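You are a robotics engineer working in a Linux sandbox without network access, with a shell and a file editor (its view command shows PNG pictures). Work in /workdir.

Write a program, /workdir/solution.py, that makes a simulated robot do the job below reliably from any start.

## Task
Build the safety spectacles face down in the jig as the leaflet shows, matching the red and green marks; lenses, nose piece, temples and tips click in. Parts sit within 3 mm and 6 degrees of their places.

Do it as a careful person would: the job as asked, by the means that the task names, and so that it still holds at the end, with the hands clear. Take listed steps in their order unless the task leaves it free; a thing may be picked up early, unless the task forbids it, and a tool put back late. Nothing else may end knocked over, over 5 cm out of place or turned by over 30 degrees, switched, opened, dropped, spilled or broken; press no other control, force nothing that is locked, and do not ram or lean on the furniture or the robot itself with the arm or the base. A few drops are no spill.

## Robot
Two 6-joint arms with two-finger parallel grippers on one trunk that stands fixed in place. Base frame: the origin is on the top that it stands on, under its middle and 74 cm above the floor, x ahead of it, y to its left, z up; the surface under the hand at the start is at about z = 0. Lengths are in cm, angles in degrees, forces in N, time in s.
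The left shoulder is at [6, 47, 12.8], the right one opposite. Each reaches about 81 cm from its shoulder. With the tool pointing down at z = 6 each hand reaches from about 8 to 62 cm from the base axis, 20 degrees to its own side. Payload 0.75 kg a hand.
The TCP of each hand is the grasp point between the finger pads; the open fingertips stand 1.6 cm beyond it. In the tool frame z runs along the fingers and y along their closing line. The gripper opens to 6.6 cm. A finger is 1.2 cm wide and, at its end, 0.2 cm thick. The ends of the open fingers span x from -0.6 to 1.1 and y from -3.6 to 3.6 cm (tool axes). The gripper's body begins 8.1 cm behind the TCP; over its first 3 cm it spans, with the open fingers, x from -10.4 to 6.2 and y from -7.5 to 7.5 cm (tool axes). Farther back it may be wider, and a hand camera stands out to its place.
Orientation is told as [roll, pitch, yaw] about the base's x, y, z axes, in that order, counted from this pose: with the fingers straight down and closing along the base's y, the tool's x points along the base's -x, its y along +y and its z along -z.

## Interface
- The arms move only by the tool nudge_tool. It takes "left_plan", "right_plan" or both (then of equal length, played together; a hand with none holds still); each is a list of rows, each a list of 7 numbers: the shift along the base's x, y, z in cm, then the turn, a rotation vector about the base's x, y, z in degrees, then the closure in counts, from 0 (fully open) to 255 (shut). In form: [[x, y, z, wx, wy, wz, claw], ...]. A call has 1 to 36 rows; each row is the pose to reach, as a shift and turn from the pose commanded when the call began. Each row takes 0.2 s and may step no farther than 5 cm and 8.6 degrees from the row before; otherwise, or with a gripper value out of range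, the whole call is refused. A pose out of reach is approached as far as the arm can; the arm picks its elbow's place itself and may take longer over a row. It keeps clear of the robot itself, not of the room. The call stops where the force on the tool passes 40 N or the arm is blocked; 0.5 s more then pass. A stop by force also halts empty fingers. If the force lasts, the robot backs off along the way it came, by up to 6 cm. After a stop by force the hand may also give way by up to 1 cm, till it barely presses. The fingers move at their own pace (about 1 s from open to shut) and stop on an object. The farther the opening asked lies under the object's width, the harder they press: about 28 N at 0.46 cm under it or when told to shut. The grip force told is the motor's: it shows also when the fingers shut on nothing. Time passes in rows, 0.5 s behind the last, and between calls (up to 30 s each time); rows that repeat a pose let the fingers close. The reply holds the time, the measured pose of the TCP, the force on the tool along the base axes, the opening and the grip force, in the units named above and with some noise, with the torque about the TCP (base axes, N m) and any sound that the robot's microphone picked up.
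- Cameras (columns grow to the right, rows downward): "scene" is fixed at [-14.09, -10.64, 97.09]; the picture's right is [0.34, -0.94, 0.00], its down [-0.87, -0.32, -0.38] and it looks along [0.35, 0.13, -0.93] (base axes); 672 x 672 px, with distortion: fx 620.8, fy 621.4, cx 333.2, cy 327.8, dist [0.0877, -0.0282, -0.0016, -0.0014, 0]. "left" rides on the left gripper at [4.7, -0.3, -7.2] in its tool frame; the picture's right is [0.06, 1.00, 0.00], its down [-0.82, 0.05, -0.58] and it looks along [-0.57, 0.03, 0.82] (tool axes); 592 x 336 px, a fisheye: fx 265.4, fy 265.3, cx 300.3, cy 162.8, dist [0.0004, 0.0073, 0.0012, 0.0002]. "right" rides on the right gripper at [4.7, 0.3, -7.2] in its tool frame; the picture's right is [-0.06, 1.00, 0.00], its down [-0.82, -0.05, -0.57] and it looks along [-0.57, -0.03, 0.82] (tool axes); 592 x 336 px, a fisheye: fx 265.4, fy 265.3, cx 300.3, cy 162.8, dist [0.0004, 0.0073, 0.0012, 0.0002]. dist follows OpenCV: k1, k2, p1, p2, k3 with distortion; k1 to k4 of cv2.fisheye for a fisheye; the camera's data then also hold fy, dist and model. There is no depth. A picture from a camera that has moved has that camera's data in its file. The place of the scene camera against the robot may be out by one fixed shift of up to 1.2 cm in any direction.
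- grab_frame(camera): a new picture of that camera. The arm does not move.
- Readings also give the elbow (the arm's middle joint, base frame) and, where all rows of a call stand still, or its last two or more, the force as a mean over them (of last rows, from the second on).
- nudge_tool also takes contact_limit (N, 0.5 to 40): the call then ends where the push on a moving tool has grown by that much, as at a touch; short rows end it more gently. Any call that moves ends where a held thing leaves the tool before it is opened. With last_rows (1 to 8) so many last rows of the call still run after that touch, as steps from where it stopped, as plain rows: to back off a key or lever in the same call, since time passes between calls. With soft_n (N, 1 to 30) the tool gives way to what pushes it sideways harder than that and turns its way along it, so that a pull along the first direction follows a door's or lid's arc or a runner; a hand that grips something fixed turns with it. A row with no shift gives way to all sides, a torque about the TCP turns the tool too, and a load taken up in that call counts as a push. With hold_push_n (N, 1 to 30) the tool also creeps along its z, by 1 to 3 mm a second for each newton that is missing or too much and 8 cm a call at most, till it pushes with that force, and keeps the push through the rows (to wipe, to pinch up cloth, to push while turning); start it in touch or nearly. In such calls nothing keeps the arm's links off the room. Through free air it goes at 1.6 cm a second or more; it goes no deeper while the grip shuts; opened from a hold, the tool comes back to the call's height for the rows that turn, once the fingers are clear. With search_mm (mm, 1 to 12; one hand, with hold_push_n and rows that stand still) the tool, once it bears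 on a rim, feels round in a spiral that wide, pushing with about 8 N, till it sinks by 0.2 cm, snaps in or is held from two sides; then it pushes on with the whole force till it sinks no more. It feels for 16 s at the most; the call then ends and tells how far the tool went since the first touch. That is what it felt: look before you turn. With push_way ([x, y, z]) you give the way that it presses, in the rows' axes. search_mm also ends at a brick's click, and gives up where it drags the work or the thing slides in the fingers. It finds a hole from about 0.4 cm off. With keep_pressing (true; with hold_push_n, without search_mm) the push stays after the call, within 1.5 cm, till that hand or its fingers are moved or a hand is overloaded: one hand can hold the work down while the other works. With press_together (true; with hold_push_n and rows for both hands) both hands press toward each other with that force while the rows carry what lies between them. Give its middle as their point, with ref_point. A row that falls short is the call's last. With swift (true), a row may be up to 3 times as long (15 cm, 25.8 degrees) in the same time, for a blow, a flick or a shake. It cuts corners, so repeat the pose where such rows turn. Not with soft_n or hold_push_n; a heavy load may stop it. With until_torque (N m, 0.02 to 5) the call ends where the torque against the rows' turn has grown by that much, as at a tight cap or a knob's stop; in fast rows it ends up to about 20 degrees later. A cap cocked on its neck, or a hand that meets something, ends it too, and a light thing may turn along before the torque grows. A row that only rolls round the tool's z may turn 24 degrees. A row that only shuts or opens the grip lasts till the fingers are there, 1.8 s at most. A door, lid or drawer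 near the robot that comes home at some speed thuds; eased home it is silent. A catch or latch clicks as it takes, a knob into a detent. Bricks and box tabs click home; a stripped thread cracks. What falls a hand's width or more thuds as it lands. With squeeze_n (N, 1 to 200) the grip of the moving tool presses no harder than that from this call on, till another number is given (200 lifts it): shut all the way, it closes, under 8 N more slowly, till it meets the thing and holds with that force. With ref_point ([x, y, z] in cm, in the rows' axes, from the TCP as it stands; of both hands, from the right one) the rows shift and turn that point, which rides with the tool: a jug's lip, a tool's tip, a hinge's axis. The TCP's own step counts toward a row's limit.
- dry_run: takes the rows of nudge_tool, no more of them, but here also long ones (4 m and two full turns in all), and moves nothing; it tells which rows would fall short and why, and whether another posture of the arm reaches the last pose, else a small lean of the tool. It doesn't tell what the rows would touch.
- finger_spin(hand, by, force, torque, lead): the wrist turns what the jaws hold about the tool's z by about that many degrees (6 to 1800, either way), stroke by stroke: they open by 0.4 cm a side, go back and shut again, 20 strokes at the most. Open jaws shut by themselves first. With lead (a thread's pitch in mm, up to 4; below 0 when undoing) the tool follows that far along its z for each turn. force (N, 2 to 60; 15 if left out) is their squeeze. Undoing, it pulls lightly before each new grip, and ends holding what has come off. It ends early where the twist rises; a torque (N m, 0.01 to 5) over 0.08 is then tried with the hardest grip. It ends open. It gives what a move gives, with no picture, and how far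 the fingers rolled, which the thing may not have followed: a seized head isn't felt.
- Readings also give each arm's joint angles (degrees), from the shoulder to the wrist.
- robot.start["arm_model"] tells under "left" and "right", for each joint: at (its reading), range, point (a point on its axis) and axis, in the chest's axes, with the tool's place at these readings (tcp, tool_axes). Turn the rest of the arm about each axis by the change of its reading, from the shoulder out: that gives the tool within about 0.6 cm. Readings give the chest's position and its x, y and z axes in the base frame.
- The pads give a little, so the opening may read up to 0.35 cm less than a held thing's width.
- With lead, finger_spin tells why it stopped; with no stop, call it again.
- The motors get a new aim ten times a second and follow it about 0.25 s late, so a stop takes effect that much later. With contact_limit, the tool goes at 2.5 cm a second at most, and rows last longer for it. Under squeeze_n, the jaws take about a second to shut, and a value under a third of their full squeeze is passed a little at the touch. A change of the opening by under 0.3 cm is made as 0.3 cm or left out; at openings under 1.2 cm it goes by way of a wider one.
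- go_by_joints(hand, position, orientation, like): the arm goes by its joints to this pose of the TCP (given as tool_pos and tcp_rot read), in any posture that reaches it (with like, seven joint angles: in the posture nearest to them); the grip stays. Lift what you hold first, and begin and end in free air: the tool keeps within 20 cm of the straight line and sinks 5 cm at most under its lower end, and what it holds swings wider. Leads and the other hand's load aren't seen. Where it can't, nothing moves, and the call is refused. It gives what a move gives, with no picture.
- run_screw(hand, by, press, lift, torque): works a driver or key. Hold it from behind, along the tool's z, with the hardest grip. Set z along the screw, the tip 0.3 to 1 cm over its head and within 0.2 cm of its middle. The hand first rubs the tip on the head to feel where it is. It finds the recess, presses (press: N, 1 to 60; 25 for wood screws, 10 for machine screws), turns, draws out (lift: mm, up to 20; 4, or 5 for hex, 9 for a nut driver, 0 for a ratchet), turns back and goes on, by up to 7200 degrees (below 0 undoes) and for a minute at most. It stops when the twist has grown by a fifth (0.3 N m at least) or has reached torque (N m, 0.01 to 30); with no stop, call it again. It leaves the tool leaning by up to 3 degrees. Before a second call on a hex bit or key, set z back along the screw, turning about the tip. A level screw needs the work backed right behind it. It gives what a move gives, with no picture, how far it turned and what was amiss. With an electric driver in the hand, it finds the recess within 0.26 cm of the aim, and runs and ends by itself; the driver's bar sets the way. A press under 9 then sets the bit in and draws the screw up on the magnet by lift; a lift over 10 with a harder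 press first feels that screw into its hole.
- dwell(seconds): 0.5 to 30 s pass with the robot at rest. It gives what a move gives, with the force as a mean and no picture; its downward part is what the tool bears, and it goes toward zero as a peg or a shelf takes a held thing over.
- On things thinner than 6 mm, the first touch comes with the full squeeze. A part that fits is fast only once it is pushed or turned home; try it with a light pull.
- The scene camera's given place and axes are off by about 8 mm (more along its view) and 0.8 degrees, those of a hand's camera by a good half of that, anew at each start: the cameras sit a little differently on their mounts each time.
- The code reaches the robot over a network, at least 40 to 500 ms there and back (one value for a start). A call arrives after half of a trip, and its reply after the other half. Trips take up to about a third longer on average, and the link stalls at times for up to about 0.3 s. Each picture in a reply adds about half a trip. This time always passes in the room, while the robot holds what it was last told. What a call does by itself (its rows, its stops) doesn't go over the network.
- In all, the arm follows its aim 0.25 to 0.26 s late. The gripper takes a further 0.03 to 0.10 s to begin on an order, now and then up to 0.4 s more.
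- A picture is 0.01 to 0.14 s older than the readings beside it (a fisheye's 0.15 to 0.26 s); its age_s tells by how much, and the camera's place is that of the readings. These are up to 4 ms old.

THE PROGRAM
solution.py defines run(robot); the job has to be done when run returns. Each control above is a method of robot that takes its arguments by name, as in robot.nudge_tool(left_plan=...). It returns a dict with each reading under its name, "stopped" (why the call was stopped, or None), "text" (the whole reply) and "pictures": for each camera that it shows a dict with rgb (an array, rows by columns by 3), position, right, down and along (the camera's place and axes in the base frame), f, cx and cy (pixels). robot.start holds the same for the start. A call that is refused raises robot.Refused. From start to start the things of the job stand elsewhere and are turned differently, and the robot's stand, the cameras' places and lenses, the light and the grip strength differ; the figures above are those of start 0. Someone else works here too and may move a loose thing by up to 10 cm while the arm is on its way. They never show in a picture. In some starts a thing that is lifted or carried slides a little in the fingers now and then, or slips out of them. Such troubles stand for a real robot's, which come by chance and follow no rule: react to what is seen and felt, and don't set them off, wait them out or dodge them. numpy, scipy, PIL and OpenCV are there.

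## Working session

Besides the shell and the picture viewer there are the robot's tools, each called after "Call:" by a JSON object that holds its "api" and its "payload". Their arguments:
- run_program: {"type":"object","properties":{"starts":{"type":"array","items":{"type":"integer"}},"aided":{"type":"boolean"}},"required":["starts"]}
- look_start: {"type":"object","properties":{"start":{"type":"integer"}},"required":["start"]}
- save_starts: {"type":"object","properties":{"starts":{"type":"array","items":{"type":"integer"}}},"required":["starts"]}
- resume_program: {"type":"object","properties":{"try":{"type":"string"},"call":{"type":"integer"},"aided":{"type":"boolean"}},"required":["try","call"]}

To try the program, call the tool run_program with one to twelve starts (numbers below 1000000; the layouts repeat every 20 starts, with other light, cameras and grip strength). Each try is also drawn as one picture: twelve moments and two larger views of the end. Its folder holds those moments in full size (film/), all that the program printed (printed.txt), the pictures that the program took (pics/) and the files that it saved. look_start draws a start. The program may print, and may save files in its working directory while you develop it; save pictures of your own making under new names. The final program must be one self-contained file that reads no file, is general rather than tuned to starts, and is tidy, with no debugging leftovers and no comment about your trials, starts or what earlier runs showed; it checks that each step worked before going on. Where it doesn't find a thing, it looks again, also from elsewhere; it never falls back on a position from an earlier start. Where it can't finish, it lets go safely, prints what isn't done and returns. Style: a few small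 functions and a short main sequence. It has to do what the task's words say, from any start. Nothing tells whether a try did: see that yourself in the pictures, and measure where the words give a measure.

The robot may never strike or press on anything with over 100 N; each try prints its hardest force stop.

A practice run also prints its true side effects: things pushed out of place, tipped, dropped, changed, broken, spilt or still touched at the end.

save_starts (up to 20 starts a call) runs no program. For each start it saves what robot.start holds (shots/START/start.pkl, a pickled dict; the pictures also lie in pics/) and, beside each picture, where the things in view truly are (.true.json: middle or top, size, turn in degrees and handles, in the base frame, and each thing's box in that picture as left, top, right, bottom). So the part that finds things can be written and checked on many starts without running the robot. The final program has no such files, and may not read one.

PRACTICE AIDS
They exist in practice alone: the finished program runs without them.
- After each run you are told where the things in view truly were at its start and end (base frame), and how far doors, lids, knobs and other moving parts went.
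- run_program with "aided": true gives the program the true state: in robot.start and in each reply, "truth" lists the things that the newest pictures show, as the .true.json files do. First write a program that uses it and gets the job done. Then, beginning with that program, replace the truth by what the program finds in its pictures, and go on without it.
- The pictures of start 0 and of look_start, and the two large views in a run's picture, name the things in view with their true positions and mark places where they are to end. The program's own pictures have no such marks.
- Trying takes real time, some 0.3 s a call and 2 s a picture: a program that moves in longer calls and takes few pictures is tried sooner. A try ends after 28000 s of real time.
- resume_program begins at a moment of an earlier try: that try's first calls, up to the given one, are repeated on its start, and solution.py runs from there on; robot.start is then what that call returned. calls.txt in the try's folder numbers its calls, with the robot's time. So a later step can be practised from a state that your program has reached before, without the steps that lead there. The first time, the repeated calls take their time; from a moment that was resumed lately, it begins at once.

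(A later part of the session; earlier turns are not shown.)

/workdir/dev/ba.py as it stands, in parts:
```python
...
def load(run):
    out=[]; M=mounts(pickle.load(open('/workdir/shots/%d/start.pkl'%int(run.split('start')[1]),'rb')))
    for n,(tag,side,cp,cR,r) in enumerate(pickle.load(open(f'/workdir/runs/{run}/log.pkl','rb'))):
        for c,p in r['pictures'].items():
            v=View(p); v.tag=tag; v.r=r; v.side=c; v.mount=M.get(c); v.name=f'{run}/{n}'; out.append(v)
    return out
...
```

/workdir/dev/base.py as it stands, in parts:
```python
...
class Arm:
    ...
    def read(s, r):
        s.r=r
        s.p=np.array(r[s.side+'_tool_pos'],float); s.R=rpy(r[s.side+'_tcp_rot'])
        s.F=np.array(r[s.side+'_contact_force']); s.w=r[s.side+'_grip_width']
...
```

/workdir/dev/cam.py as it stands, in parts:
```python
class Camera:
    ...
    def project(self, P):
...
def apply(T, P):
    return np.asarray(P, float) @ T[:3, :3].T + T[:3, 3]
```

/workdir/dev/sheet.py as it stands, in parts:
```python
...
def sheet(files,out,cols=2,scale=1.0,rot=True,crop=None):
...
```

```bash
cd /workdir; cat dev/vis.py dev/geo.py dev/ba.py dev/sheet.py dev/plot.py
```

```text
from scipy.spatial import ConvexHull
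# nominal colours (RGB) of what faces up and of what faces sideways
COLOURS = {'table': ((75, 150, 128), (75, 150, 128)), 'white': ((222, 220, 215), (130, 130, 120)),
           'metal': ((215, 215, 228), (120, 125, 130)), 'pin': ((150, 150, 150), (130, 130, 128)),
           'red': ((215, 70, 70),) * 2, 'green': ((70, 165, 90),) * 2, 'blue': ((60, 85, 165), (45, 70, 150)),
           'amber': ((205, 135, 10),) * 2, 'orange': ((200, 95, 20), (185, 85, 15)), 'grey': ((70, 70, 76), (45, 45, 50)),
           'clear': ((160, 168, 168),) * 2, 'hole': ((50, 50, 45),) * 2, 'finger': ((25, 25, 25),) * 2,
           'post': ((100, 100, 100),) * 2}
MATERIALS = list(COLOURS)
def features(rgb):
    """Brightness and two chroma channels, all little touched by exposure."""
    g = np.log(np.asarray(rgb, np.float32) + 25)
    return np.stack([g @ np.float32([.3, .55, .15]), g[..., 0] - g[..., 1], g[..., 2] - g[..., 1]], -1)
NOMINAL = features(np.array([COLOURS[m] for m in MATERIALS]).reshape(-1, 3))
def box(x, y, z):
    return np.array([(a, b, c) for a in x for b in y for c in z], float)
def ring(cx, cy, r, z, n=12):
    a = np.arange(n) * 2 * np.pi / n
    return np.c_[cx + r * np.cos(a), cy + r * np.sin(a), np.full(n, z)]
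class Shape:
    """Convex solids (material, corner points, edge sample spacing; 0: it only hides things)."""
    def __init__(self, solids):
        self.vertices = np.vstack([s[1] for s in solids]); planes = []; rows = []; first = 0
        for material, pts, spacing in solids:
            hull = ConvexHull(pts); eq = hull.equations
            planes.append(eq[np.unique(eq.round(5), axis=0, return_index=True)[1]])
            for i, tri in enumerate(hull.simplices if spacing else []):
                for k, j in enumerate(hull.neighbors[i]):
                    if j > i and eq[i, :3] @ eq[j, :3] < .9999:
                        a, b = np.delete(tri, k); n = max(1, round(np.linalg.norm(pts[a] - pts[b]) / spacing))
                        rows += [[first + a, first + b, (m + .5) / n, *eq[i, :3], *eq[j, :3], MATERIALS.index(material)] for m in range(n)]
            first += len(pts)
        self.planes = np.tile([0., 0, 0, -1], (len(solids), max(map(len, planes)), 1))
        for i, p in enumerate(planes): self.planes[i, :len(p)] = p
        self.material = np.array([MATERIALS.index(s[0]) for s in solids])
        self.centres = np.array([(s[1].min(0) + s[1].max(0)) / 2 for s in solids])
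        self.radii = np.array([np.linalg.norm(s[1] - c, axis=1).max() for s, c in zip(solids, self.centres)])
        rows = np.array(rows).reshape(-1, 10)
        self.ends = rows[:, :2].astype(int); self.along = rows[:, 2:3]; self.normals = rows[:, 3:9].reshape(-1, 2, 3)
        self.edge_material = rows[:, 9].astype(int); self.bolted = solids[0][0] in ('white', 'metal')
        a, b = self.vertices[self.ends[:, 0]], self.vertices[self.ends[:, 1]]
        self.points = a + (b - a) * self.along
        self.tangents = (b - a) / np.linalg.norm(b - a, axis=1)[:, None]
    def cast(self, eye, dirs):
        """Distance to the first hit and its label, for rays given in the shape's frame."""
        c = self.centres - eye; t = dirs @ c.T
        ray, solid = np.nonzero(((c * c).sum(1) - t * t < self.radii ** 2) & (t > -self.radii))
        depth = np.full(len(dirs), np.inf); label = np.zeros(len(dirs), int)
        if len(ray):
            normal = self.planes[solid, :, :3]
            slope = np.einsum('pfk,pk->pf', normal, dirs[ray]); slope[slope == 0] = 1e-12
            t = -(self.planes[..., :3] @ eye + self.planes[..., 3])[solid] / slope
            enter = np.where(slope < 0, t, -np.inf); face = enter.argmax(1); enter = enter.max(1)
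            hit = np.nonzero((enter < np.where(slope > 0, t, np.inf).min(1)) & (enter > 0))[0]
            hit = hit[np.argsort(-enter[hit])]
            depth[ray[hit]] = enter[hit]
            label[ray[hit]] = 2 * self.material[solid[hit]] + (normal[hit, face[hit], 2] < .6)
        return depth, label
class View(Camera):
    def __init__(self, pic):
        super().__init__(pic)
        self.rgb = np.ascontiguousarray(pic['rgb'])
        self.soft = cv2.GaussianBlur(self.rgb.astype(np.float32), (0, 0), .6); self.feat = features(self.soft)
        self.valid = np.ones(self.rgb.shape[:2], np.uint8)
        if self.fisheye:
            dark = (cv2.GaussianBlur(self.rgb, (0, 0), 1).max(2) < 60).astype(np.uint8)
            dark = cv2.morphologyEx(dark, cv2.MORPH_OPEN, np.ones((3, 3), np.uint8))
            n, lab, st, _ = cv2.connectedComponentsWithStats(dark)
            self.valid = 1 - cv2.dilate((st[:, 4] > 2500)[lab].astype(np.uint8) * dark, np.ones((7, 7), np.uint8))
    def usable(self, uv):
        h, w = self.valid.shape; u, v = np.round(uv).astype(int).T
        return (u > 3) & (u < w - 4) & (v > 3) & (v < h - 4) & (self.valid[v.clip(0, h - 1), u.clip(0, w - 1)] > 0)
    def cast(self, scene, uv):
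        """scene: (shape, its pose in the camera's frame) pairs."""
        dirs = self.rays(uv); depth = np.full(len(dirs), np.inf); label = np.zeros(len(dirs), int)
        for shape, T in scene:
            d, l = shape.cast(inv(T)[:3, 3], dirs @ T[:3, :3])
            label[d < depth] = l[d < depth]; depth = np.minimum(depth, d)
        return depth, label
    def edges(self, shape, T, scene):
        """The shape's edge samples that should show: index, pixel, normal and the change of colour across."""
        sight = inv(T)[:3, 3] - shape.points
        facing = np.einsum('nsk,nk->ns', shape.normals, sight) > 0
        up = shape.normals[..., 2] > .6
        i = np.nonzero((facing[:, 0] != facing[:, 1]) | (facing.all(1) & (up[:, 0] != up[:, 1])))[0]
        P = apply(T, shape.points[i]); uv = self.project(P)
        ok = self.usable(uv) & (P[:, 2] > 0)
        i, P, uv = i[ok], P[ok], uv[ok]
        if not len(i): return i, uv, uv, P
        t = self.project(P + 1e-3 * shape.tangents[i] @ T[:3, :3].T) - uv
        length = np.linalg.norm(t, axis=1) + 1e-12
        normal = np.c_[-t[:, 1], t[:, 0]] / length[:, None]
        depth, label = self.cast(scene, np.vstack([uv + s * normal for s in (-.05, .05, -1.6, 1.6)]))
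        depth, label = depth.reshape(4, -1), label.reshape(4, -1)
        far = np.linalg.norm(P, axis=1); step = NOMINAL[label[1]] - NOMINAL[label[0]]
        own = (label[:2] // 2 == shape.edge_material[i]).any(0)
        ok = own & (depth[:2].min(0) > far - .12) & (np.linalg.norm(step, axis=1) > .24) & (length * far > .3e-3 * self.f[0])
        ok &= ~((label[:2] < 2).any(0) & (shape.points[i, 2] == 0) & (shape.normals[i, :, 2].min(1) < -.99) & (depth[:2].min(0) > far - .12) & shape.bolted)
        ok &= (np.linalg.norm(NOMINAL[label[:2]] - NOMINAL[label[2:]], axis=2) < .2).all(0)
        return i[ok], uv[ok], normal[ok], step[ok]
    def locate(self, uv, normal, step, reach):
        """Where along each normal the picture shows that change of colour; a weight of 0: nowhere."""
        s = np.arange(-reach - 1., reach + 1.1, .5); side = np.c_[normal[:, 1], -normal[:, 0]]
        profile = 0
        for k in (-.8, 0, .8):
            at = ((uv + k * side)[:, None] + s[:, None] * normal[:, None]).astype(np.float32)
            profile = profile + cv2.remap(self.soft, at[..., 0], at[..., 1], cv2.INTER_LINEAR, borderMode=cv2.BORDER_REPLICATE) / 3
        seen = features(profile); s = s[1:-1]
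        match = np.einsum('nsk,nk->ns', seen[:, 2:] - seen[:, :-2], step) / (step * step).sum(1)[:, None]
        peak = (match[:, 1:-1] >= match[:, :-2]) & (match[:, 1:-1] > match[:, 2:])
        score = np.where(peak, np.minimum(match[:, 1:-1], .3), 0) * np.exp(-.5 * (s[1:-1] / (reach + .5)) ** 2)
        k = score.argmax(1) + 1; n = np.arange(len(uv)); b = match[n, k]
        found = (score.max(1) > 0) & (b > .07)
        slope = profile[:, 2:] - profile[:, :-2]
        strength = np.einsum('nsk,nk->ns', slope, slope[n, k])
        k = np.clip(k + strength[n[:, None], np.clip(k[:, None] + np.arange(-2, 3), 0, len(s) - 1)].argmax(1) - 2, 1, len(s) - 2)
        lo, mid, hi = strength[n, k - 1], strength[n, k], strength[n, k + 1]
        shift = s[k] + np.clip(.25 * (lo - hi) / np.minimum(lo - 2 * mid + hi, -1e-9), -.5, .5)
        shift = np.where(found, shift, 0); at = uv + shift[:, None] * normal
        return at, np.where(found & self.usable(at), np.minimum(b / .2, 1), 0)
def twist(x, about=np.zeros(3)):
    R = rv(x[3:]); return pose(R, x[:3] + about - R @ about)
def coarse(view, scene, shapes, span):
    """The turn of the camera that best lays the shapes' edges on the picture."""
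    found = [(apply(T, s.points[e[0]]), e[2], e[3]) for s, T in shapes for e in [view.edges(s, T, scene)]]
    P, normal, step = (np.vstack(a) for a in zip(*found))
    keep = slice(None, None, max(1, len(P) // 250)); P, normal, step = P[keep], normal[keep], step[keep]
    soft = cv2.GaussianBlur(view.feat, (0, 0), 2.5)
    grad = np.concatenate([cv2.Sobel(soft, -1, 1, 0), cv2.Sobel(soft, -1, 0, 1)], 2) * view.valid[..., None]
    want = np.c_[normal[:, :1] * step, normal[:, 1:] * step] / (step * step).sum(1)[:, None]
    a = np.arange(-span, span + .1, .8)
    turns = np.array([(x, y, z) for x in a for y in a for z in np.arange(-(span // 2) * 2, span + .1, 2.)])
    uv = view.project(np.einsum('tij,nj->tni', Rot.from_rotvec(np.radians(turns)).as_matrix(), P))
    u, v = np.moveaxis(np.round(uv).astype(int), 2, 0); h, w = view.valid.shape
    score = np.einsum('tnk,nk->tn', grad[v.clip(0, h - 1), u.clip(0, w - 1)], want).clip(-.2, .7).mean(1)
    return pose(rv(turns[score.argmax()]))
G0=dict(jbx=5,jby=11,jbz=.4,jx=3.8,jy=9.5,jz=2.4,dotx=-2.6,doty=8.5,dotr=.55,pinr=.25,pinh=.4,pint=.65,pinr2=.1,p1x=2.7,p1y=5,p2x=-2.7,p2y=5,p3x=1,p3y=8.15,
 lx=9,ly=9.5,lz=1.4,lcx=0,lcy=25,rx=8,ry=10,rz=1.4,rcx=0,rcy=-25,hx=-3,hy=-5,hr=.25)
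def jig_solids(g):
    S=[('metal',box((-g['jbx'],g['jbx']),(-g['jby'],g['jby']),(0,g['jbz'])),.7),('white',box((-g['jx'],g['jx']),(-g['jy'],g['jy']),(g['jbz'],g['jz'])),.7)]
    z=g['jz']
    for s,m in ((1,'red'),(-1,'green')):
        S.append((m,np.vstack([ring(g['dotx'],s*g['doty'],g['dotr'],z+h,16) for h in (-.1,.01)]),.3))
        for k in '123':
            x,y=g['p%sx'%k],s*g['p%sy'%k]
            S.append(('pin',np.vstack([ring(x,y,g['pinr'],z),ring(x,y,g['pinr'],z+g['pinh']),ring(x,y,g['pinr2'],z+g['pint'])]),.2))
    return S
def ltray_solids(g):
    return [('white',box((-g['lx'],g['lx']),(-g['ly'],g['ly']),(0,g['lz']))+[g['lcx'],g['lcy'],0],.7)]
def rtray_solids(g):
    o=[g['rcx'],g['rcy'],0]
    return [('white',box((-g['rx'],g['rx']),(-g['ry'],g['ry']),(0,g['rz']))+o,.7),('hole',box((-g['hr'],g['hr']),(-g['hr'],g['hr']),(g['rz']-.1,g['rz']+.002))+o+[g['hx'],g['hy'],0],.12)]
for f in ('base','kin','cam','vis','geo'): exec(open(f'/workdir/dev/{f}.py').read())
import sys,os; sys.path.insert(0,'/workdir/dev')
from sheet import sheet
np.set_printoptions(precision=2,suppress=True,linewidth=200)
def mounts(s): return {k:inv(pose(rpy(s[k+'_tcp_rot']),s[k+'_tool_pos']))@Camera(s['pictures'][k]).T for k in ('left','right')}
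def load(run):
    out=[]; M=mounts(pickle.load(open('/workdir/shots/%d/start.pkl'%int(run.split('start')[1]),'rb')))
    for n,(tag,side,cp,cR,r) in enumerate(pickle.load(open(f'/workdir/runs/{run}/log.pkl','rb'))):
        for c,p in r['pictures'].items():
            v=View(p); v.tag=tag; v.r=r; v.side=c; v.mount=M.get(c); v.name=f'{run}/{n}'; out.append(v)
    return out
def fitcam(v,shapes,E,reaches=(8,6,4,3,2,2),prior=(.6,3)):
    E0=E.copy()
    for reach in reaches:
        scene=[(s,E@T) for s,T in shapes]; P=[];N=[];A=[];W=[]
        for s,T in scene:
            i,uv,n,st=v.edges(s,T,scene)
            if len(i):
                at,w=v.locate(uv,n,st,reach); P.append(apply(T,s.points[i]));N.append(n);A.append(at);W.append(w)
        if not P: return E,0,0,9
        P,N,A,W=map(np.concatenate,(P,N,A,W))
        for it in range(3):
            r=((v.project(P)-A)*N).sum(1)
            J=np.array([((v.project(apply(twist(d*1e-3),P))-A)*N).sum(1)-r for d in np.eye(6)]).T*1e3
            w=W/(1+(r/(.25*reach))**2)
            D=E@inv(E0); x0=np.r_[D[:3,3],rvec(D[:3,:3])]; L=np.diag(1/np.repeat(prior,3)**2)
            x=-np.linalg.solve(J.T@(J*w[:,None])+L,J.T@(w*r)+L@x0); E=twist(x)@E; P=apply(twist(x),P)
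    return E,len(W),((W>0)&(abs(r)<1)).mean(),np.sqrt((w*r*r).sum()/(w.sum()+1e-9))
def overlay(v,scene,s=2,reach=2):
    im=cv2.resize(v.rgb[...,::-1],None,fx=s,fy=s,interpolation=cv2.INTER_CUBIC)
    for sh,T in scene:
        i,uv,n,st=v.edges(sh,T,scene)
        if not len(i): continue
        at,w=v.locate(uv,n,st,reach)
        for p,ww in zip(uv,w): cv2.circle(im,tuple(np.round(((p+.5)*s-.5)*16).astype(int).tolist()),12,(255,0,255) if ww>0 else (0,255,255),-1,cv2.LINE_AA,4)
    return im
def bundle(views,build,g,free,reach=2,iters=4,verbose=True,prior=None):
    """views carry E (world->camera); build(g,v) gives [(solids,T)]; cached by key v.key"""
    g=dict(g); gi=dict(g)
    for it in range(iters):
        cache={}; H=np.eye(len(free))*1.0; b=np.array([g[k]-gi[k] for k in free])*1.0; back=[]; tot=[]
        for v in views:
            key=getattr(v,'key',0)
            if key not in cache:
                base=build(g,v); shp=[(Shape(s),T) for s,T in base]; dV=[]
                V0=[apply(T,np.vstack([q[1] for q in s])) for s,T in base]
                for k in free:
                    dV.append([(apply(T,np.vstack([q[1] for q in s]))-a)*1e4 for (s,T),a in zip(build({**g,k:g[k]+1e-4},v),V0)])
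                cache[key]=(shp,dV)
            shp,dV=cache[key]; scene=[(s,v.E@T) for s,T in shp]; Js=[];Jg=[];rs=[];ws=[]
            for m,(s,T) in enumerate(scene):
                i,uv,n,st=v.edges(s,T,scene)
                if not len(i): continue
                at,w=v.locate(uv,n,st,reach); P=apply(T,s.points[i]); r=((uv-at)*n).sum(1)
                gP=np.array([((v.project(P+d*1e-4)-uv)*n).sum(1) for d in np.eye(3)]).T*1e4
                Js.append(np.c_[gP,np.radians(np.cross(P,gP))]); gW=gP@v.E[:3,:3]
                Jg.append(np.array([((d[m][s.ends[i,0]]*(1-s.along[i])+d[m][s.ends[i,1]]*s.along[i])*gW).sum(1) for d in dV]).T.reshape(len(i),len(free)))
                rs.append(r); ws.append(w/(1+(r/(.25*reach))**2))
            if not Js: back.append(None); continue
            Js,Jg,r,w=map(np.concatenate,(Js,Jg,rs,ws))
            A=Js.T@(Js*w[:,None])+np.diag([4,4,4,.2,.2,.2])*getattr(v,'stiff',1); B=Js.T@(Jg*w[:,None]); a=Js.T@(w*r)
            H+=Jg.T@(Jg*w[:,None])-B.T@np.linalg.solve(A,B); b+=Jg.T@(w*r)-B.T@np.linalg.solve(A,a)
            back.append((A,B,a)); tot.append(((w*r*r).sum(),w.sum(),len(w)))
        dg=-np.linalg.solve(H,b)
        for v,q in zip(views,back):
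            if q: v.E=twist(-np.linalg.solve(q[0],q[2]+q[1]@dg))@v.E
        for k,d in zip(free,dg): g[k]+=d
        t=np.sum(tot,0)
    if verbose:
        sd=np.sqrt(np.diag(np.linalg.inv(H)))*.4
        print('rms %.3f w/n %.2f'%(np.sqrt(t[0]/t[1]),t[1]/t[2]),' '.join('%s=%.3f(%.3f)'%(k,g[k],e) for k,e in zip(free,sd)))
    return g
def toolerr(v,W):
    """true minus read pose of the tool, with the nominal mount"""
    Tr=v.T@inv(v.mount); Tt=W@inv(v.E)@inv(v.T)@Tr
    return Tt[:3,3]-Tr[:3,3],rvec(Tt[:3,:3]@Tr[:3,:3].T)
def plane_view(v,O,a,b,ra,rb,s,grid=1.):
    """picture laid on the plane O + i*a (right) + j*b (up)"""
    I,J=np.meshgrid(np.arange(ra[0],ra[1],1/s),np.arange(rb[1],rb[0],-1/s))
    uv=v.project(apply(v.E,np.array(O)+I[...,None]*np.array(a)+J[...,None]*np.array(b))).astype(np.float32)
    im=cv2.remap(v.rgb[...,::-1].copy(),uv[...,0],uv[...,1],cv2.INTER_CUBIC)
    for i in np.arange(np.ceil(ra[0]/grid)*grid,ra[1],grid):
        cv2.putText(im,'%g'%i,(int((i-ra[0])*s),12),0,.4,(0,0,255))
        for j in np.arange(np.ceil(rb[0]/grid)*grid,rb[1],grid):
            cv2.circle(im,(int(round((i-ra[0])*s)),int(round((rb[1]-j)*s))),1,(0,0,255),-1)
    for j in np.arange(np.ceil(rb[0]/grid)*grid,rb[1],grid): cv2.putText(im,'%g'%j,(0,int((rb[1]-j)*s)),0,.4,(0,0,255))
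    return im
import sys,cv2,numpy as np,glob
def sheet(files,out,cols=2,scale=1.0,rot=True,crop=None):
    ims=[]
    for f in files:
        im=cv2.imread(f) if isinstance(f,str) else f
        if crop: im=im[crop[1]:crop[3],crop[0]:crop[2]]
        if rot and im.shape[0]!=672: im=im[::-1,::-1]
        im=cv2.resize(im,None,fx=scale,fy=scale,interpolation=cv2.INTER_CUBIC)
        if isinstance(f,str): cv2.putText(im,f.split('/')[-1][:-4],(4,14),0,0.5,(0,255,255),1)
        ims.append(im)
    h=max(i.shape[0] for i in ims); w=max(i.shape[1] for i in ims)
    rows=(len(ims)+cols-1)//cols
    S=np.zeros((rows*h,cols*w,3),np.uint8)
    for k,im in enumerate(ims): S[k//cols*h:k//cols*h+im.shape[0],k%cols*w:k%cols*w+im.shape[1]]=im
    cv2.imwrite(out,S)
if __name__=='__main__':
    sheet(sys.argv[4:],sys.argv[1],int(sys.argv[2]),float(sys.argv[3]))
import numpy as np,cv2
COL=[(200,0,0),(0,140,0),(0,0,220),(160,0,160),(0,150,200),(120,120,0),(0,0,0)]
def panel(series,w=400,h=260,title='',line=True):
    im=np.full((h,w,3),255,np.uint8)
    X=np.concatenate([np.asarray(s[0],float) for s in series]);Y=np.concatenate([np.asarray(s[1],float) for s in series])
    x0,x1,y0,y1=np.nanmin(X),np.nanmax(X),np.nanmin(Y),np.nanmax(Y); x1+=1e-9;y1+=1e-9
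    f=lambda x,y:np.c_[45+(np.asarray(x)-x0)/(x1-x0)*(w-55),h-20-(np.asarray(y)-y0)/(y1-y0)*(h-40)]
    for v in np.linspace(y0,y1,5):
        y=int(f([x0],[v])[0,1]); cv2.line(im,(45,y),(w,y),(225,)*3); cv2.putText(im,'%.2f'%v,(0,y+4),0,0.38,(0,0,0))
    for v in np.linspace(x0,x1,5):
        x=int(f([v],[y0])[0,0]); cv2.line(im,(x,20),(x,h-20),(225,)*3); cv2.putText(im,'%.2f'%v,(x-25,h-5),0,0.38,(0,0,0))
    for k,s in enumerate(series):
        P=f(s[0],s[1]); P=P[np.isfinite(P).all(1)].astype(np.int32)
        if line: cv2.polylines(im,[P],False,COL[k%7],1,cv2.LINE_AA)
        for p in P: cv2.circle(im,tuple(int(v) for v in p),2,COL[k%7],-1)
    cv2.putText(im,title,(50,13),0,0.45,(0,0,0))
    return im
def grid(ims,cols,out):
    while len(ims)%cols: ims.append(np.full_like(ims[0],255))
    cv2.imwrite(out,np.vstack([np.hstack(ims[i:i+cols]) for i in range(0,len(ims),cols)]))
```

View /workdir/start0/pics/000_scene.png

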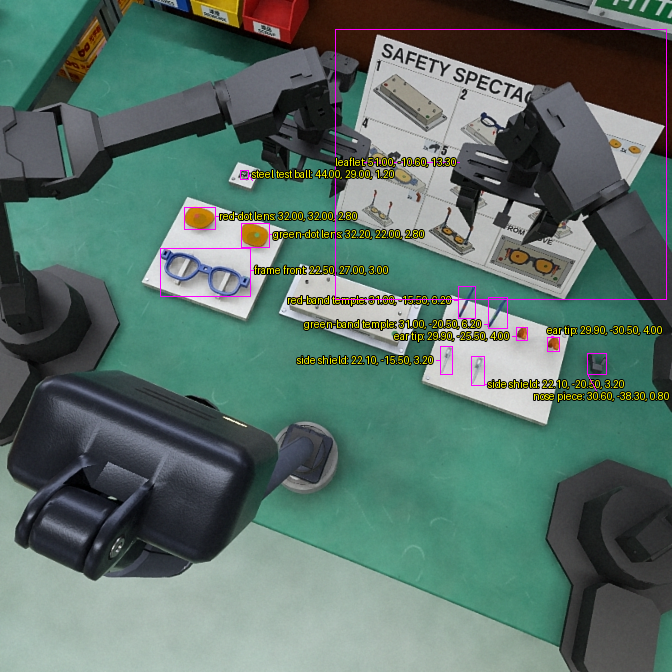

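```bash
cd /workdir; cat dev/e2.py dev/e3.py; ls runs/003_start0/pics runs/004_start0/pics | grep png | tr '\n' ' '; cat dev/t2.py; python -c "
import pickle;print(pickle.load(open('dev/g2.pkl','rb')))"; cat shots/0/pics/000_scene.true.json | head -c 2500
```

```text
def view(A,tag,pt,ang,off=(0.,0.,3.5)):
    R=rpy(ang); p=np.array(pt)-R@np.array(off)
    A.go(p,R,hold=2); A.show(tag); return A.snap(tag)
def run(robot):
    L=Arm(robot,'left'); Rr=Arm(robot,'right')
    L.go([24,33,20],rpy([0,0,0]))
    Rr.go([25,-18,24],rpy([0,0,0]))
    # left tray
    for pt in ([22.5,27,3.5],[22.5,33.5,3.5],[22.5,20.5,3.5],[32,32,3],[32,22,3]):
        view(L,'left',pt,[0,0,0],(0,0,3))
        view(L,'left',pt,[0,25,0],(0,0,3))
    view(L,'left',[32,22,4],[0,0,-60],(0,0,3))
    view(L,'left',[32,22,4],[0,-30,-60],(0,0,3))
    view(L,'left',[22.5,22,4],[0,-30,-60],(0,0,3))
    view(L,'left',[22.5,22,8],[0,0,0],(0,0,3))
    for pt in ([26,9,3.5],[26,3,3.5],[26,-3,3.5]):
        view(L,'jig',pt,[0,0,0],(0,0,3))
        view(L,'jig',pt,[0,25,0],(0,0,6))
    L.go([26,3,15],rpy([0,0,0]))
    L.go([24,33,20],rpy([0,0,0]))
    # leaflet
    Rr.go([32,-22,20],rpy([0,-20,0]))
    for p in ([44,-22,14],[44,-12,14],[43,-4,12],[41.5,-4,9.5],[41.5,-12,9.5],[41,-22,9.5]):
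        Rr.go(p,rpy([0,-20,0])); Rr.show('leaf'); Rr.snap('leaf')
    Rr.go([38,-22,20],rpy([0,-20,0]))
    Rr.go([25,-22,20],rpy([0,0,0]))
    dump()
def view(A,tag,pt,ang,off=(0.,0.,3.5)):
    R=rpy(ang); p=np.array(pt)-R@np.array(off)
    A.go(p,R,hold=2); A.show(tag); return A.snap(tag)
def run(robot):
    L=Arm(robot,'left'); A=Arm(robot,'right')
    L.go([24,33,20],rpy([0,0,0]))
    A.go([25,-18,24],rpy([0,0,0]))
    view(A,'temple',[31,-18,12],[0,0,0],(0,0,3))
    view(A,'temple',[31,-18,12],[0,30,0],(0,0,3))
    view(A,'temple',[31,-18,12],[0,0,60],(0,0,3))
    A.go([22,-22,18],rpy([0,0,0]))
    view(A,'shield',[22,-20.5,5],[0,0,0],(0,0,3))
    view(A,'shield',[20,-20.5,5],[0,-30,0],(0,0,3))
    A.go([20,-24,14],rpy([0,0,0]))
    view(A,'shield',[22,-20.5,5],[0,25,20],(0,0,3))
    A.go([20,-26,14],rpy([0,0,80]))
    view(A,'shield',[20,-22.5,5],[0,-30,80],(0,0,3))
    view(A,'shield',[20,-23,5],[0,-10,80],(0,0,3))
    A.go([26,-30,18],rpy([0,0,80]))
    view(A,'tip',[30,-31,6.5],[0,-30,90],(0,0,3))
    A.go([28,-32,18],rpy([0,0,0]))
    view(A,'tip',[30,-30.5,7],[0,0,0],(0,0,3))
    view(A,'tip',[30,-30.5,7],[0,30,0],(0,0,3))
    A.go([30,-38,14],rpy([0,0,0]))
    for ang in ([0,0,0],[0,30,0],[0,-30,0],[0,0,45],[0,-30,90],[0,0,90],[0,0,135],[0,-20,170],[0,-5,170]):
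        view(A,'nose',[30.6,-38.5,1.5],ang,(0.5,0,2.6))
    A.go([30,-38,20],rpy([0,0,90]))
    A.go([30,-38,20],rpy([0,0,0]))
    dump()
000_left.png 000_right.png 000_scene.png 005_left.png 007_left.png 009_left.png 012_left.png 014_left.png 016_left.png 019_left.png 021_left.png 023_left.png 026_left.png 028_left.png 031_left.png 033_left.png 036_left.png 038_left.png 040_left.png 043_left.png 045_left.png 047_left.png 050_left.png 056_right.png 058_right.png 061_right.png 063_right.png 065_right.png 067_right.png 000_left.png 000_right.png 000_scene.png 005_right.png 007_right.png 010_right.png 013_right.png 016_right.png 019_right.png 023_right.png 025_right.png 029_right.png 033_right.png 035_right.png 039_right.png 041_right.png 044_right.png 046_right.png 049_right.png 051_right.png 053_right.png 056_right.png 058_right.png exec(open('/workdir/dev/ba.py').read())
V=[v for r in ('003_start0','004_start0') for v in load(r) if v.tag not in ('leaf','nose')]
Es=pickle.load(open('/workdir/dev/E.pkl','rb'))
for v in V: v.E=Es[v.name]
W=pose(p=[27,2,0]); g=G0
build=lambda g,v=None:[(jig_solids(g),np.eye(4)),(ltray_solids(g),np.eye(4)),(rtray_solids(g),np.eye(4))]
free=[k for k in g if k not in ('ly','pinr','pinr2','pinh','pint')]
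for reach in (10,8,6,4,3,2): g=bundle(V,build,g,free,reach,3,reach<4)
shp=[(Shape(s),T) for s,T in build(g)]
for v in V:
    v.E,n,fr,rms=fitcam(v,shp,v.E,(8,6,4,3,2))
g=bundle(V,build,g,[k for k in g if k!='ly'],2,4)
for v in V:
    v.E,n,fr,rms=fitcam(v,shp,v.E,(2,))
    print(v.name,v.tag,n,'%.2f %.2f'%(fr,rms),*toolerr(v,W))
pickle.dump({v.name:v.E for v in V},open('/workdir/dev/E.pkl','wb')); pickle.dump(g,open('/workdir/dev/g.pkl','wb'))
sheet([overlay(v,[(s,v.E@T) for s,T in shp],1.5) for v in [V[i] for i in (12,16,18,26)]],'/tmp/a.png',2,1.)
{'jbx': np.float64(4.960340288113594), 'jby': np.float64(11.002143674201529), 'jbz': np.float64(0.788147886993597), 'jx': np.float64(3.7710541251299987), 'jy': np.float64(9.428242523311141), 'jz': np.float64(3.009558847775224), 'dotx': np.float64(-2.589252569381435), 'doty': np.float64(8.522480152948456), 'dotr': np.float64(0.5557149585725907), 'pinr': np.float64(0.29315247724388466), 'pinh': np.float64(0.4806790843967538), 'pint': np.float64(0.6104758792540678), 'pinr2': np.float64(0.20422918198850235), 'p1x': np.float64(2.695934959719983), 'p1y': np.float64(4.997601343375554), 'p2x': np.float64(-2.6702374198605687), 'p2y': np.float64(4.998174809042682), 'p3x': np.float64(1.0165438594973573), 'p3y': np.float64(8.167089569028013), 'lx': np.float64(8.985765516803921), 'ly': 9.5, 'lz': np.float64(1.4), 'lcx': np.float64(1.001210512805949), 'lcy': np.float64(25.023897809951606), 'rx': np.float64(8.005075985413395), 'ry': np.float64(10.00649049572746), 'rz': np.float64(1.4388713232743753), 'rcx': np.float64(0.011819095708992968), 'rcy': np.float64(-25.01581362343332), 'hx': np.float64(-2.9955072222705588), 'hy': np.float64(-5.0121915855262085), 'hr': np.float64(0.29406603940859455)}
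{"time_s": 0.0, "things": [{"name": "frame front", "centre": [22.5, 27.0, 3.0], "size": [15.6, 4.8, 1.1], "yaw": -90.0, "tilt": 0, "foot_top_z": [2.4, 3.5], "box": [160, 248, 250, 296]}, {"name": "side shield", "centre": [22.1, -15.5, 3.2], "size": [0.8, 4.0, 3.6], "yaw": -90.0, "tilt": 0, "foot_top_z": [1.4, 5.0], "box": [440, 346, 452, 374]}, {"name": "side shield", "centre": [22.1, -20.5, 3.2], "size": [0.8, 4.0, 3.6], "yaw": -90.0, "tilt": 0, "foot_top_z": [1.4, 5.0], "box": [471, 356, 484, 385]}, {"name": "red-dot lens", "centre": [32.0, 32.0, 2.8], "size": [4.9, 3.9, 0.5], "yaw": -90.0, "tilt": 0, "foot_top_z": [2.6, 3.1], "box": [184, 207, 215, 229]}, {"name": "red-band temple", "centre": [31.0, -15.5, 6.2], "size": [0.4, 0.9, 11.2], "yaw": -90.0, "tilt": 0, "foot_top_z": [0.6, 11.8], "box": [458, 286, 475, 318]}, {"name": "ear tip", "centre": [29.9, -25.5, 4.0], "size": [0.7, 3.0, 5.2], "yaw": -90.0, "tilt": 3, "foot_top_z": [1.3, 6.7], "box": [516, 327, 527, 340]}, {"name": "green-dot lens", "centre": [32.2, 22.0, 2.8], "size": [4.9, 3.9, 0.5], "yaw": -92.0, "tilt": 0, "foot_top_z": [2.6, 3.1], "box": [241, 223, 269, 247]}, {"name": "green-band temple", "centre": [31.0, -20.5, 6.2], "size": [0.4, 0.9, 11.2], "yaw": -90.0, "tilt": 0, "foot_top_z": [0.6, 11.8], "box": [488, 297, 507, 328]}, {"name": "ear tip", "centre": [29.9, -30.5, 4.0], "size": [0.7, 3.0, 5.2], "yaw": -90.0, "tilt": 3, "foot_top_z": [1.3, 6.7], "box": [547, 337, 559, 351]}, {"name": "nose piece", "centre": [30.6, -38.3, 0.8], "size": [2.7, 3.0, 2.0], "yaw": 94.0, "tilt": 14, "foot_top_z": [-0.5, 2.1], "box": [587, 353, 606, 374]}, {"name": "leaflet", "centre": [51.0, -10.6, 13.3], "size": [42.0, 19.3, 26.5], "yaw": -93.0, "tilt": 0, "foot_top_z": [0.0, 26.5], "box": [335, 29, 666, 299]}, {"name":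 "steel test ball", "centre": [44.0, 29.0, 1.2], "size": [1.6, 1.6, 1.6], "yaw": -90.0, "tilt": 0, "foot_top_z": [0.4, 2.0], "box": [240, 170, 248, 179]}]}
```

```bash
cd /workdir; P=runs/003_start0/pics; Q=runs/004_start0/pics; python dev/sheet.py /tmp/a.png 3 1.0 $P/005_left.png $P/009_left.png $P/019_left.png $P/040_left.png $P/058_right.png $P/063_right.png $Q/005_right.png $Q/013_right.png $Q/023_right.png $Q/029_right.png $Q/033_right.png $Q/039_right.png
```

```text
(no output)
```

View /tmp/a.png

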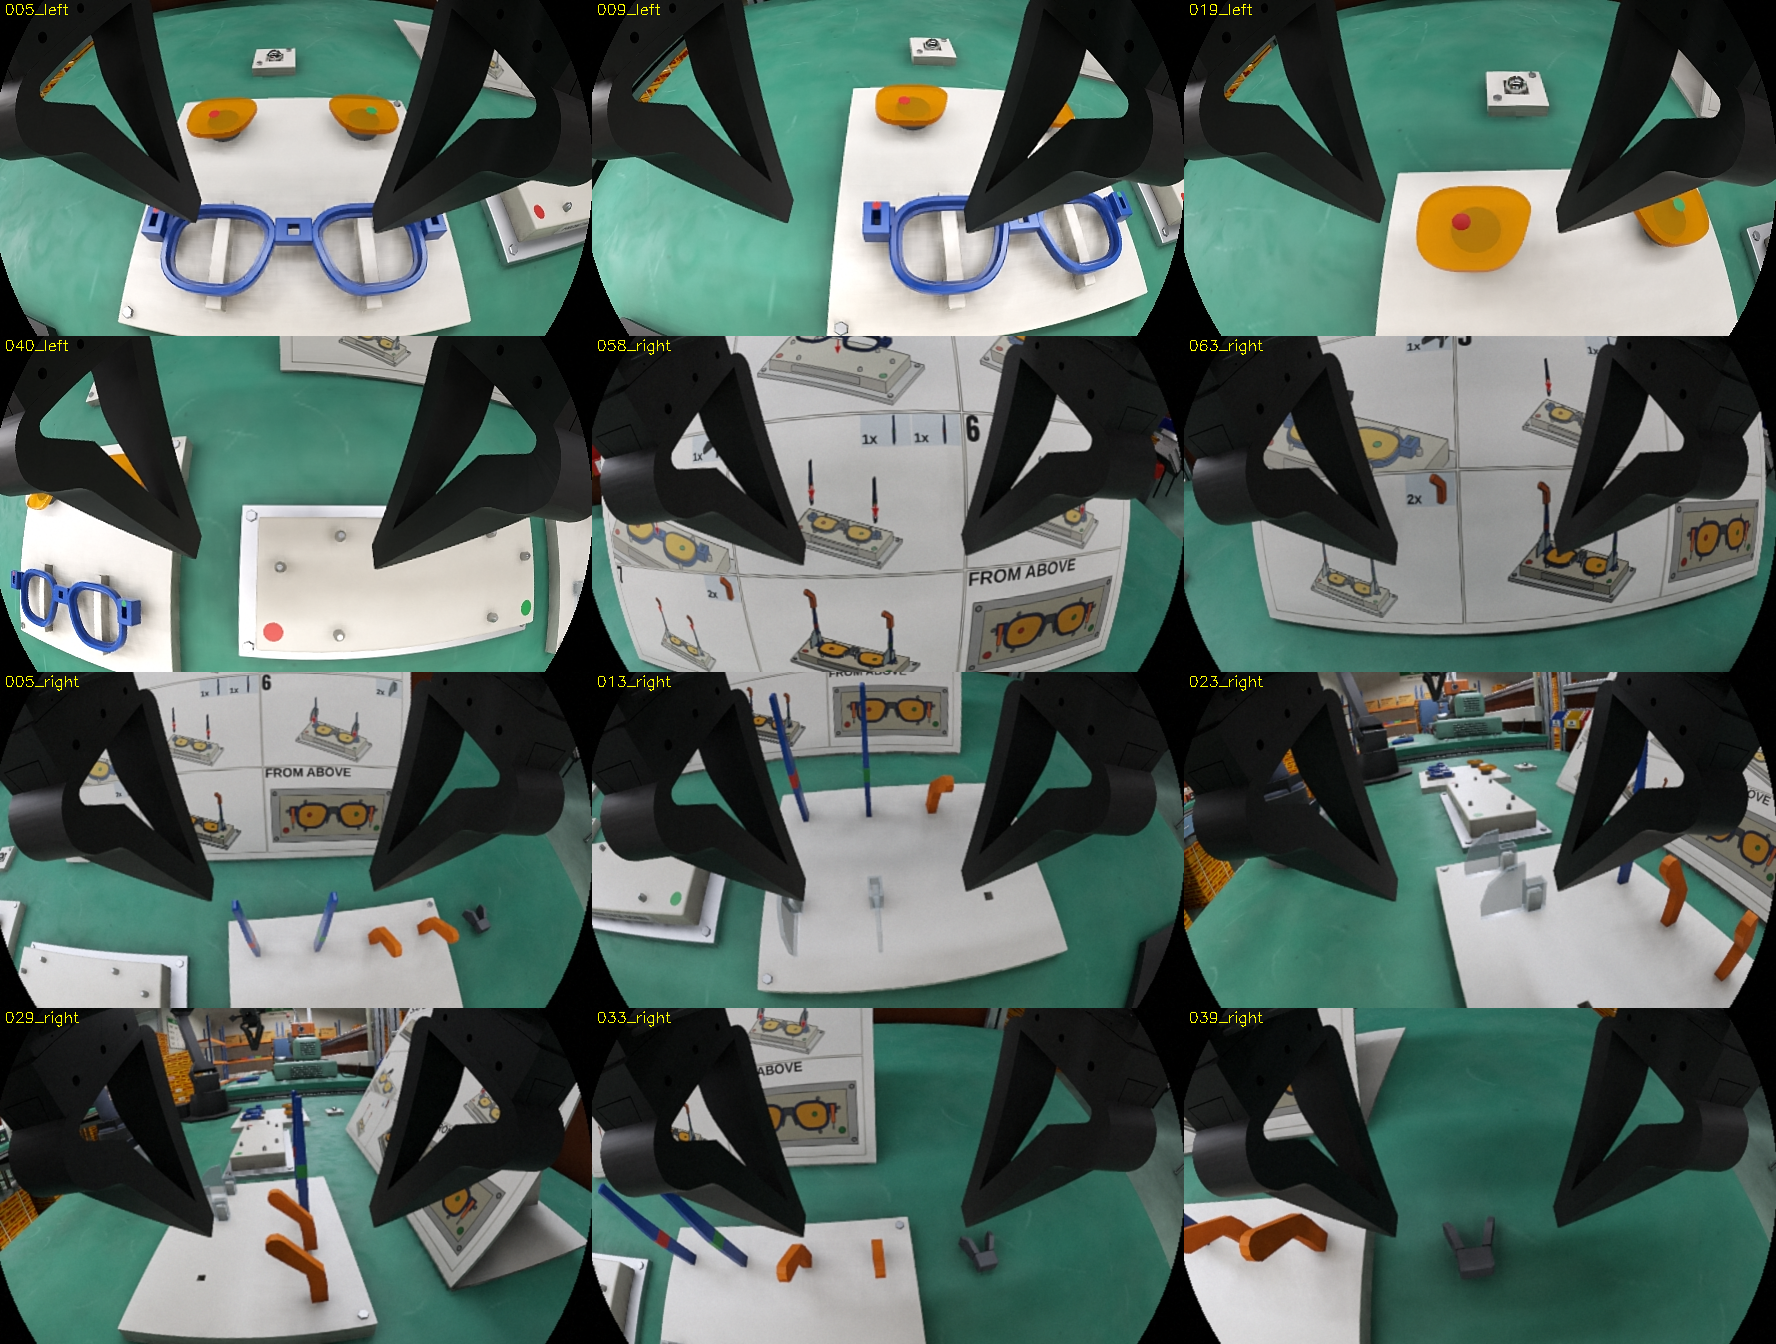

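```bash
cd /workdir; cat > dev/reach.py <<'EOF'
exec(open('/workdir/dev/ba.py').read())
s=pickle.load(open('shots/0/start.pkl','rb'))
print(s['arm_model']['right']['range'],s['arm_model']['right']['at'])
print(np.array(s['arm_model']['right']['point']));print(np.array(s['arm_model']['right']['axis']))
for k in range(20):
    s=pickle.load(open(f'shots/{k}/start.pkl','rb')); print(k,np.array(s['arm_model']['right']['point'])[1]+s['chest position'],np.array(s['arm_model']['left']['point'])[1]+s['chest position'],s['left_tool_pos'],s['right_tool_pos'])
EOF
python dev/reach.py; cat runs/006_start0/printed.txt | head -40; cat dev/e5.py
```

```text
[[-175.0, 175.0], [-104.0, 70.0], [0.0, 0.0], [2.0, 178.0], [-175.0, 175.0], [-105.0, 126.0], [-175.0, 175.0]] [50.76, 12.52, 0.0, 64.48, 0.1, 103.62, 50.63]
[[  6.   -47.    -4.8 ]
 [  6.   -47.     0.  ]
 [  6.   -47.     0.  ]
 [ 13.79 -37.46  28.  ]
 [ 26.12 -22.36  32.5 ]
 [ 32.28 -14.82  34.74]
 [ 32.2  -14.9   24.27]]
[[ 0.    0.    1.  ]
 [-0.77  0.63  0.  ]
 [ 0.    0.    0.  ]
 [-0.77  0.63  0.  ]
 [ 0.62  0.75  0.22]
 [-0.77  0.63  0.  ]
 [-0.01 -0.01 -1.  ]]
0 [  5.98 -46.98  12.8 ] [ 5.98 47.02 12.8 ] [33.48, 11.59, 22.25] [32.13, -14.99, 27.57]
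1 [  6.01 -47.01  12.78] [ 6.01 46.99 12.78] [35.36, 22.46, 24.69] [33.55, -11.41, 22.25]
2 [  5.98 -47.02  12.81] [ 5.98 46.98 12.81] [35.17, 4.6, 22.21] [28.0, -21.75, 31.18]
3 [  5.99 -47.    12.81] [ 5.99 47.   12.81] [32.95, 13.16, 27.24] [30.38, -18.21, 25.81]
4 [  5.99 -46.99  12.79] [ 5.99 47.01 12.79] [30.23, 29.03, 33.57] [29.03, -0.73, 22.1]
5 [  6.  -47.   12.8] [ 6.  47.  12.8] [36.43, 20.71, 22.38] [33.61, -11.18, 22.29]
6 [  6.01 -46.99  12.81] [ 6.01 47.01 12.81] [29.0, -0.43, 22.04] [28.81, -35.4, 33.5]
7 [  6.   -47.01  12.8 ] [ 6.   46.99 12.8 ] [35.86, 21.64, 22.38] [32.55, -14.0, 22.34]
8 [  6.   -46.99  12.81] [ 6.   47.01 12.81] [34.93, 6.33, 24.35] [38.78, -33.66, 26.41]
9 [  5.99 -47.    12.8 ] [ 5.99 47.   12.8 ] [34.42, 8.44, 22.29] [27.61, -22.24, 30.48]
10 [  6.02 -46.98  12.79] [ 6.02 47.02 12.79] [34.21, 9.29, 22.26] [30.09, -18.73, 27.44]
11 [  6.01 -47.01  12.78] [ 6.01 46.99 12.78] [34.47, 8.22, 24.56] [31.43, -16.48, 22.41]
12 [  6.01 -47.    12.79] [ 6.01 47.   12.79] [33.55, 11.28, 22.34] [26.4, -12.06, 28.15]
13 [  6.02 -46.99  12.82] [ 6.02 47.01 12.82] [35.18, 4.16, 22.21] [34.95, -22.96, 22.41]
14 [  5.99 -47.    12.79] [ 5.99 47.   12.79] [28.97, 1.37, 22.14] [41.42, -31.02, 22.4]
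15 [  6.  -47.   12.8] [ 6.  47.  12.8] [32.24, 14.78, 26.07] [33.55, -11.38, 22.33]
16 [  6.01 -46.98  12.82] [ 6.01 47.02 12.82] [30.19, 18.52, 26.02] [28.34, -6.22, 27.54]
17 [  6.01 -46.99  12.8 ] [ 6.01 47.01 12.8 ] [35.33, 22.51, 22.44] [28.15, -6.97, 27.28]
18 [  5.99 -47.    12.79] [ 5.99 47.   12.79] [34.41, 8.54, 22.27] [30.32, -18.39, 28.38]
19 [  6.   -46.99  12.8 ] [ 6.   47.01 12.8 ] [35.21, 4.09, 22.22] [33.96, -24.44, 22.44]
def run(robot):
    L=Arm(robot,'left'); A=Arm(robot,'right')
    A.go([25,-25,24],rpy([0,0,0]))
    K=Kin(robot.start,'left'); D=[]
    def rec(tag):
        r=L.r; D.append((tag,L.cp.copy(),L.cR.copy(),L.p.copy(),L.R.copy(),L.F.copy(),np.array(r['left_wrist_torque']),np.array(r['left_joint angles']),r['time_s']))
    L.go([26,8,10],rpy([0,0,0])); rec('s')
    for k in range(15): L.go(hold=1); rec('s')
    q0=K.ik(L.cp,L.cR,K.q0)
    for j in [0,2,3,4,1]:
        st=[0.03,0.12,0.07,0.07,0.07,0.5][j]
        seq=list(range(1,25))+[24]*5+list(range(23,-13,-1))+[-12]*5+[-6,0]
        for n,k in enumerate(seq):
            q=q0.copy(); q[j]+=k*st; p,R,_=K.fk(q); L.go(p,R,hold=1); rec(j)
    pickle.dump((D,{k:v for k,v in robot.start.items() if k!='pictures'}),open('d.pkl','wb'))
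```

```bash
cd /workdir; cat > dev/z1.py <<'EOF'
exec(open('/workdir/dev/ba.py').read())
V=[v for r in ('003_start0','004_start0') for v in load(r)]
Es=pickle.load(open('/workdir/dev/E2.pkl','rb'))
V=[v for v in V if v.name in Es]
for v in V: v.E=Es[v.name]; print(v.name,v.tag,inv(v.E)[:3,3])
def crop(v,P,half,s):
    u=v.project(apply(v.E,np.array([P])))[0]
    M=np.array([[-s,0,s*(u[0]+half[0])],[0,-s,s*(u[1]+half[1])]],np.float32)
    return cv2.warpAffine(v.rgb[...,::-1].copy(),M,(2*half[0]*s,2*half[1]*s),flags=cv2.INTER_CUBIC)
D={v.name:v for v in V}
ims=[crop(D['003_start0/2'],[-3.3,30.3,3],(100,70),4),crop(D['003_start0/0'],[-3,25,3],(100,70),4),crop(D['003_start0/12'],[-3,21,3],(100,70),4),crop(D['003_start0/7'],[6,30,3],(100,70),4)]
sheet(ims,'/tmp/a.png',2,1.,rot=False)
EOF
python dev/z1.py
```

```text
003_start0/0 left [-8.04 24.88 14.67]
003_start0/1 left [-3.67 25.06 15.13]
003_start0/2 left [-7.73 31.54 14.08]
003_start0/3 left [-3.53 31.67 15.1 ]
003_start0/4 left [-8.23 18.79 14.21]
003_start0/5 left [-3.7  18.64 15.04]
003_start0/6 left [ 1.51 29.69 13.3 ]
003_start0/7 left [ 5.76 29.93 14.67]
003_start0/8 left [ 1.25 19.9  12.8 ]
003_start0/9 left [ 5.74 19.86 14.37]
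003_start0/10 left [ 3.89 23.86 14.04]
003_start0/11 left [ 1.14 27.53 10.53]
003_start0/12 left [-8.   27.58 10.95]
003_start0/13 left [-8.12 20.   18.53]
003_start0/14 jig [-4.7   7.21 14.04]
003_start0/15 jig [ 1.06  6.91 17.35]
003_start0/16 jig [-4.59  0.79 13.38]
003_start0/17 jig [ 1.08  0.82 17.19]
003_start0/18 jig [-4.63 -5.04 13.87]
003_start0/19 jig [ 1.06 -5.59 16.93]
004_start0/0 temple [ -0.06 -19.79  23.91]
004_start0/1 temple [  6.03 -19.66  24.39]
004_start0/2 temple [  2.4  -24.15  22.77]
004_start0/3 shield [ -9.14 -22.32  16.93]
004_start0/4 shield [-15.79 -21.96  12.73]
004_start0/5 shield [ -4.28 -22.44  17.78]
004_start0/6 shield [ -8.13 -34.41  12.68]
004_start0/7 shield [ -7.57 -32.24  15.78]
004_start0/8 tip [  3.72 -42.99  14.49]
004_start0/9 tip [ -0.92 -32.3   19.19]
004_start0/10 tip [  4.92 -32.22  19.75]
```

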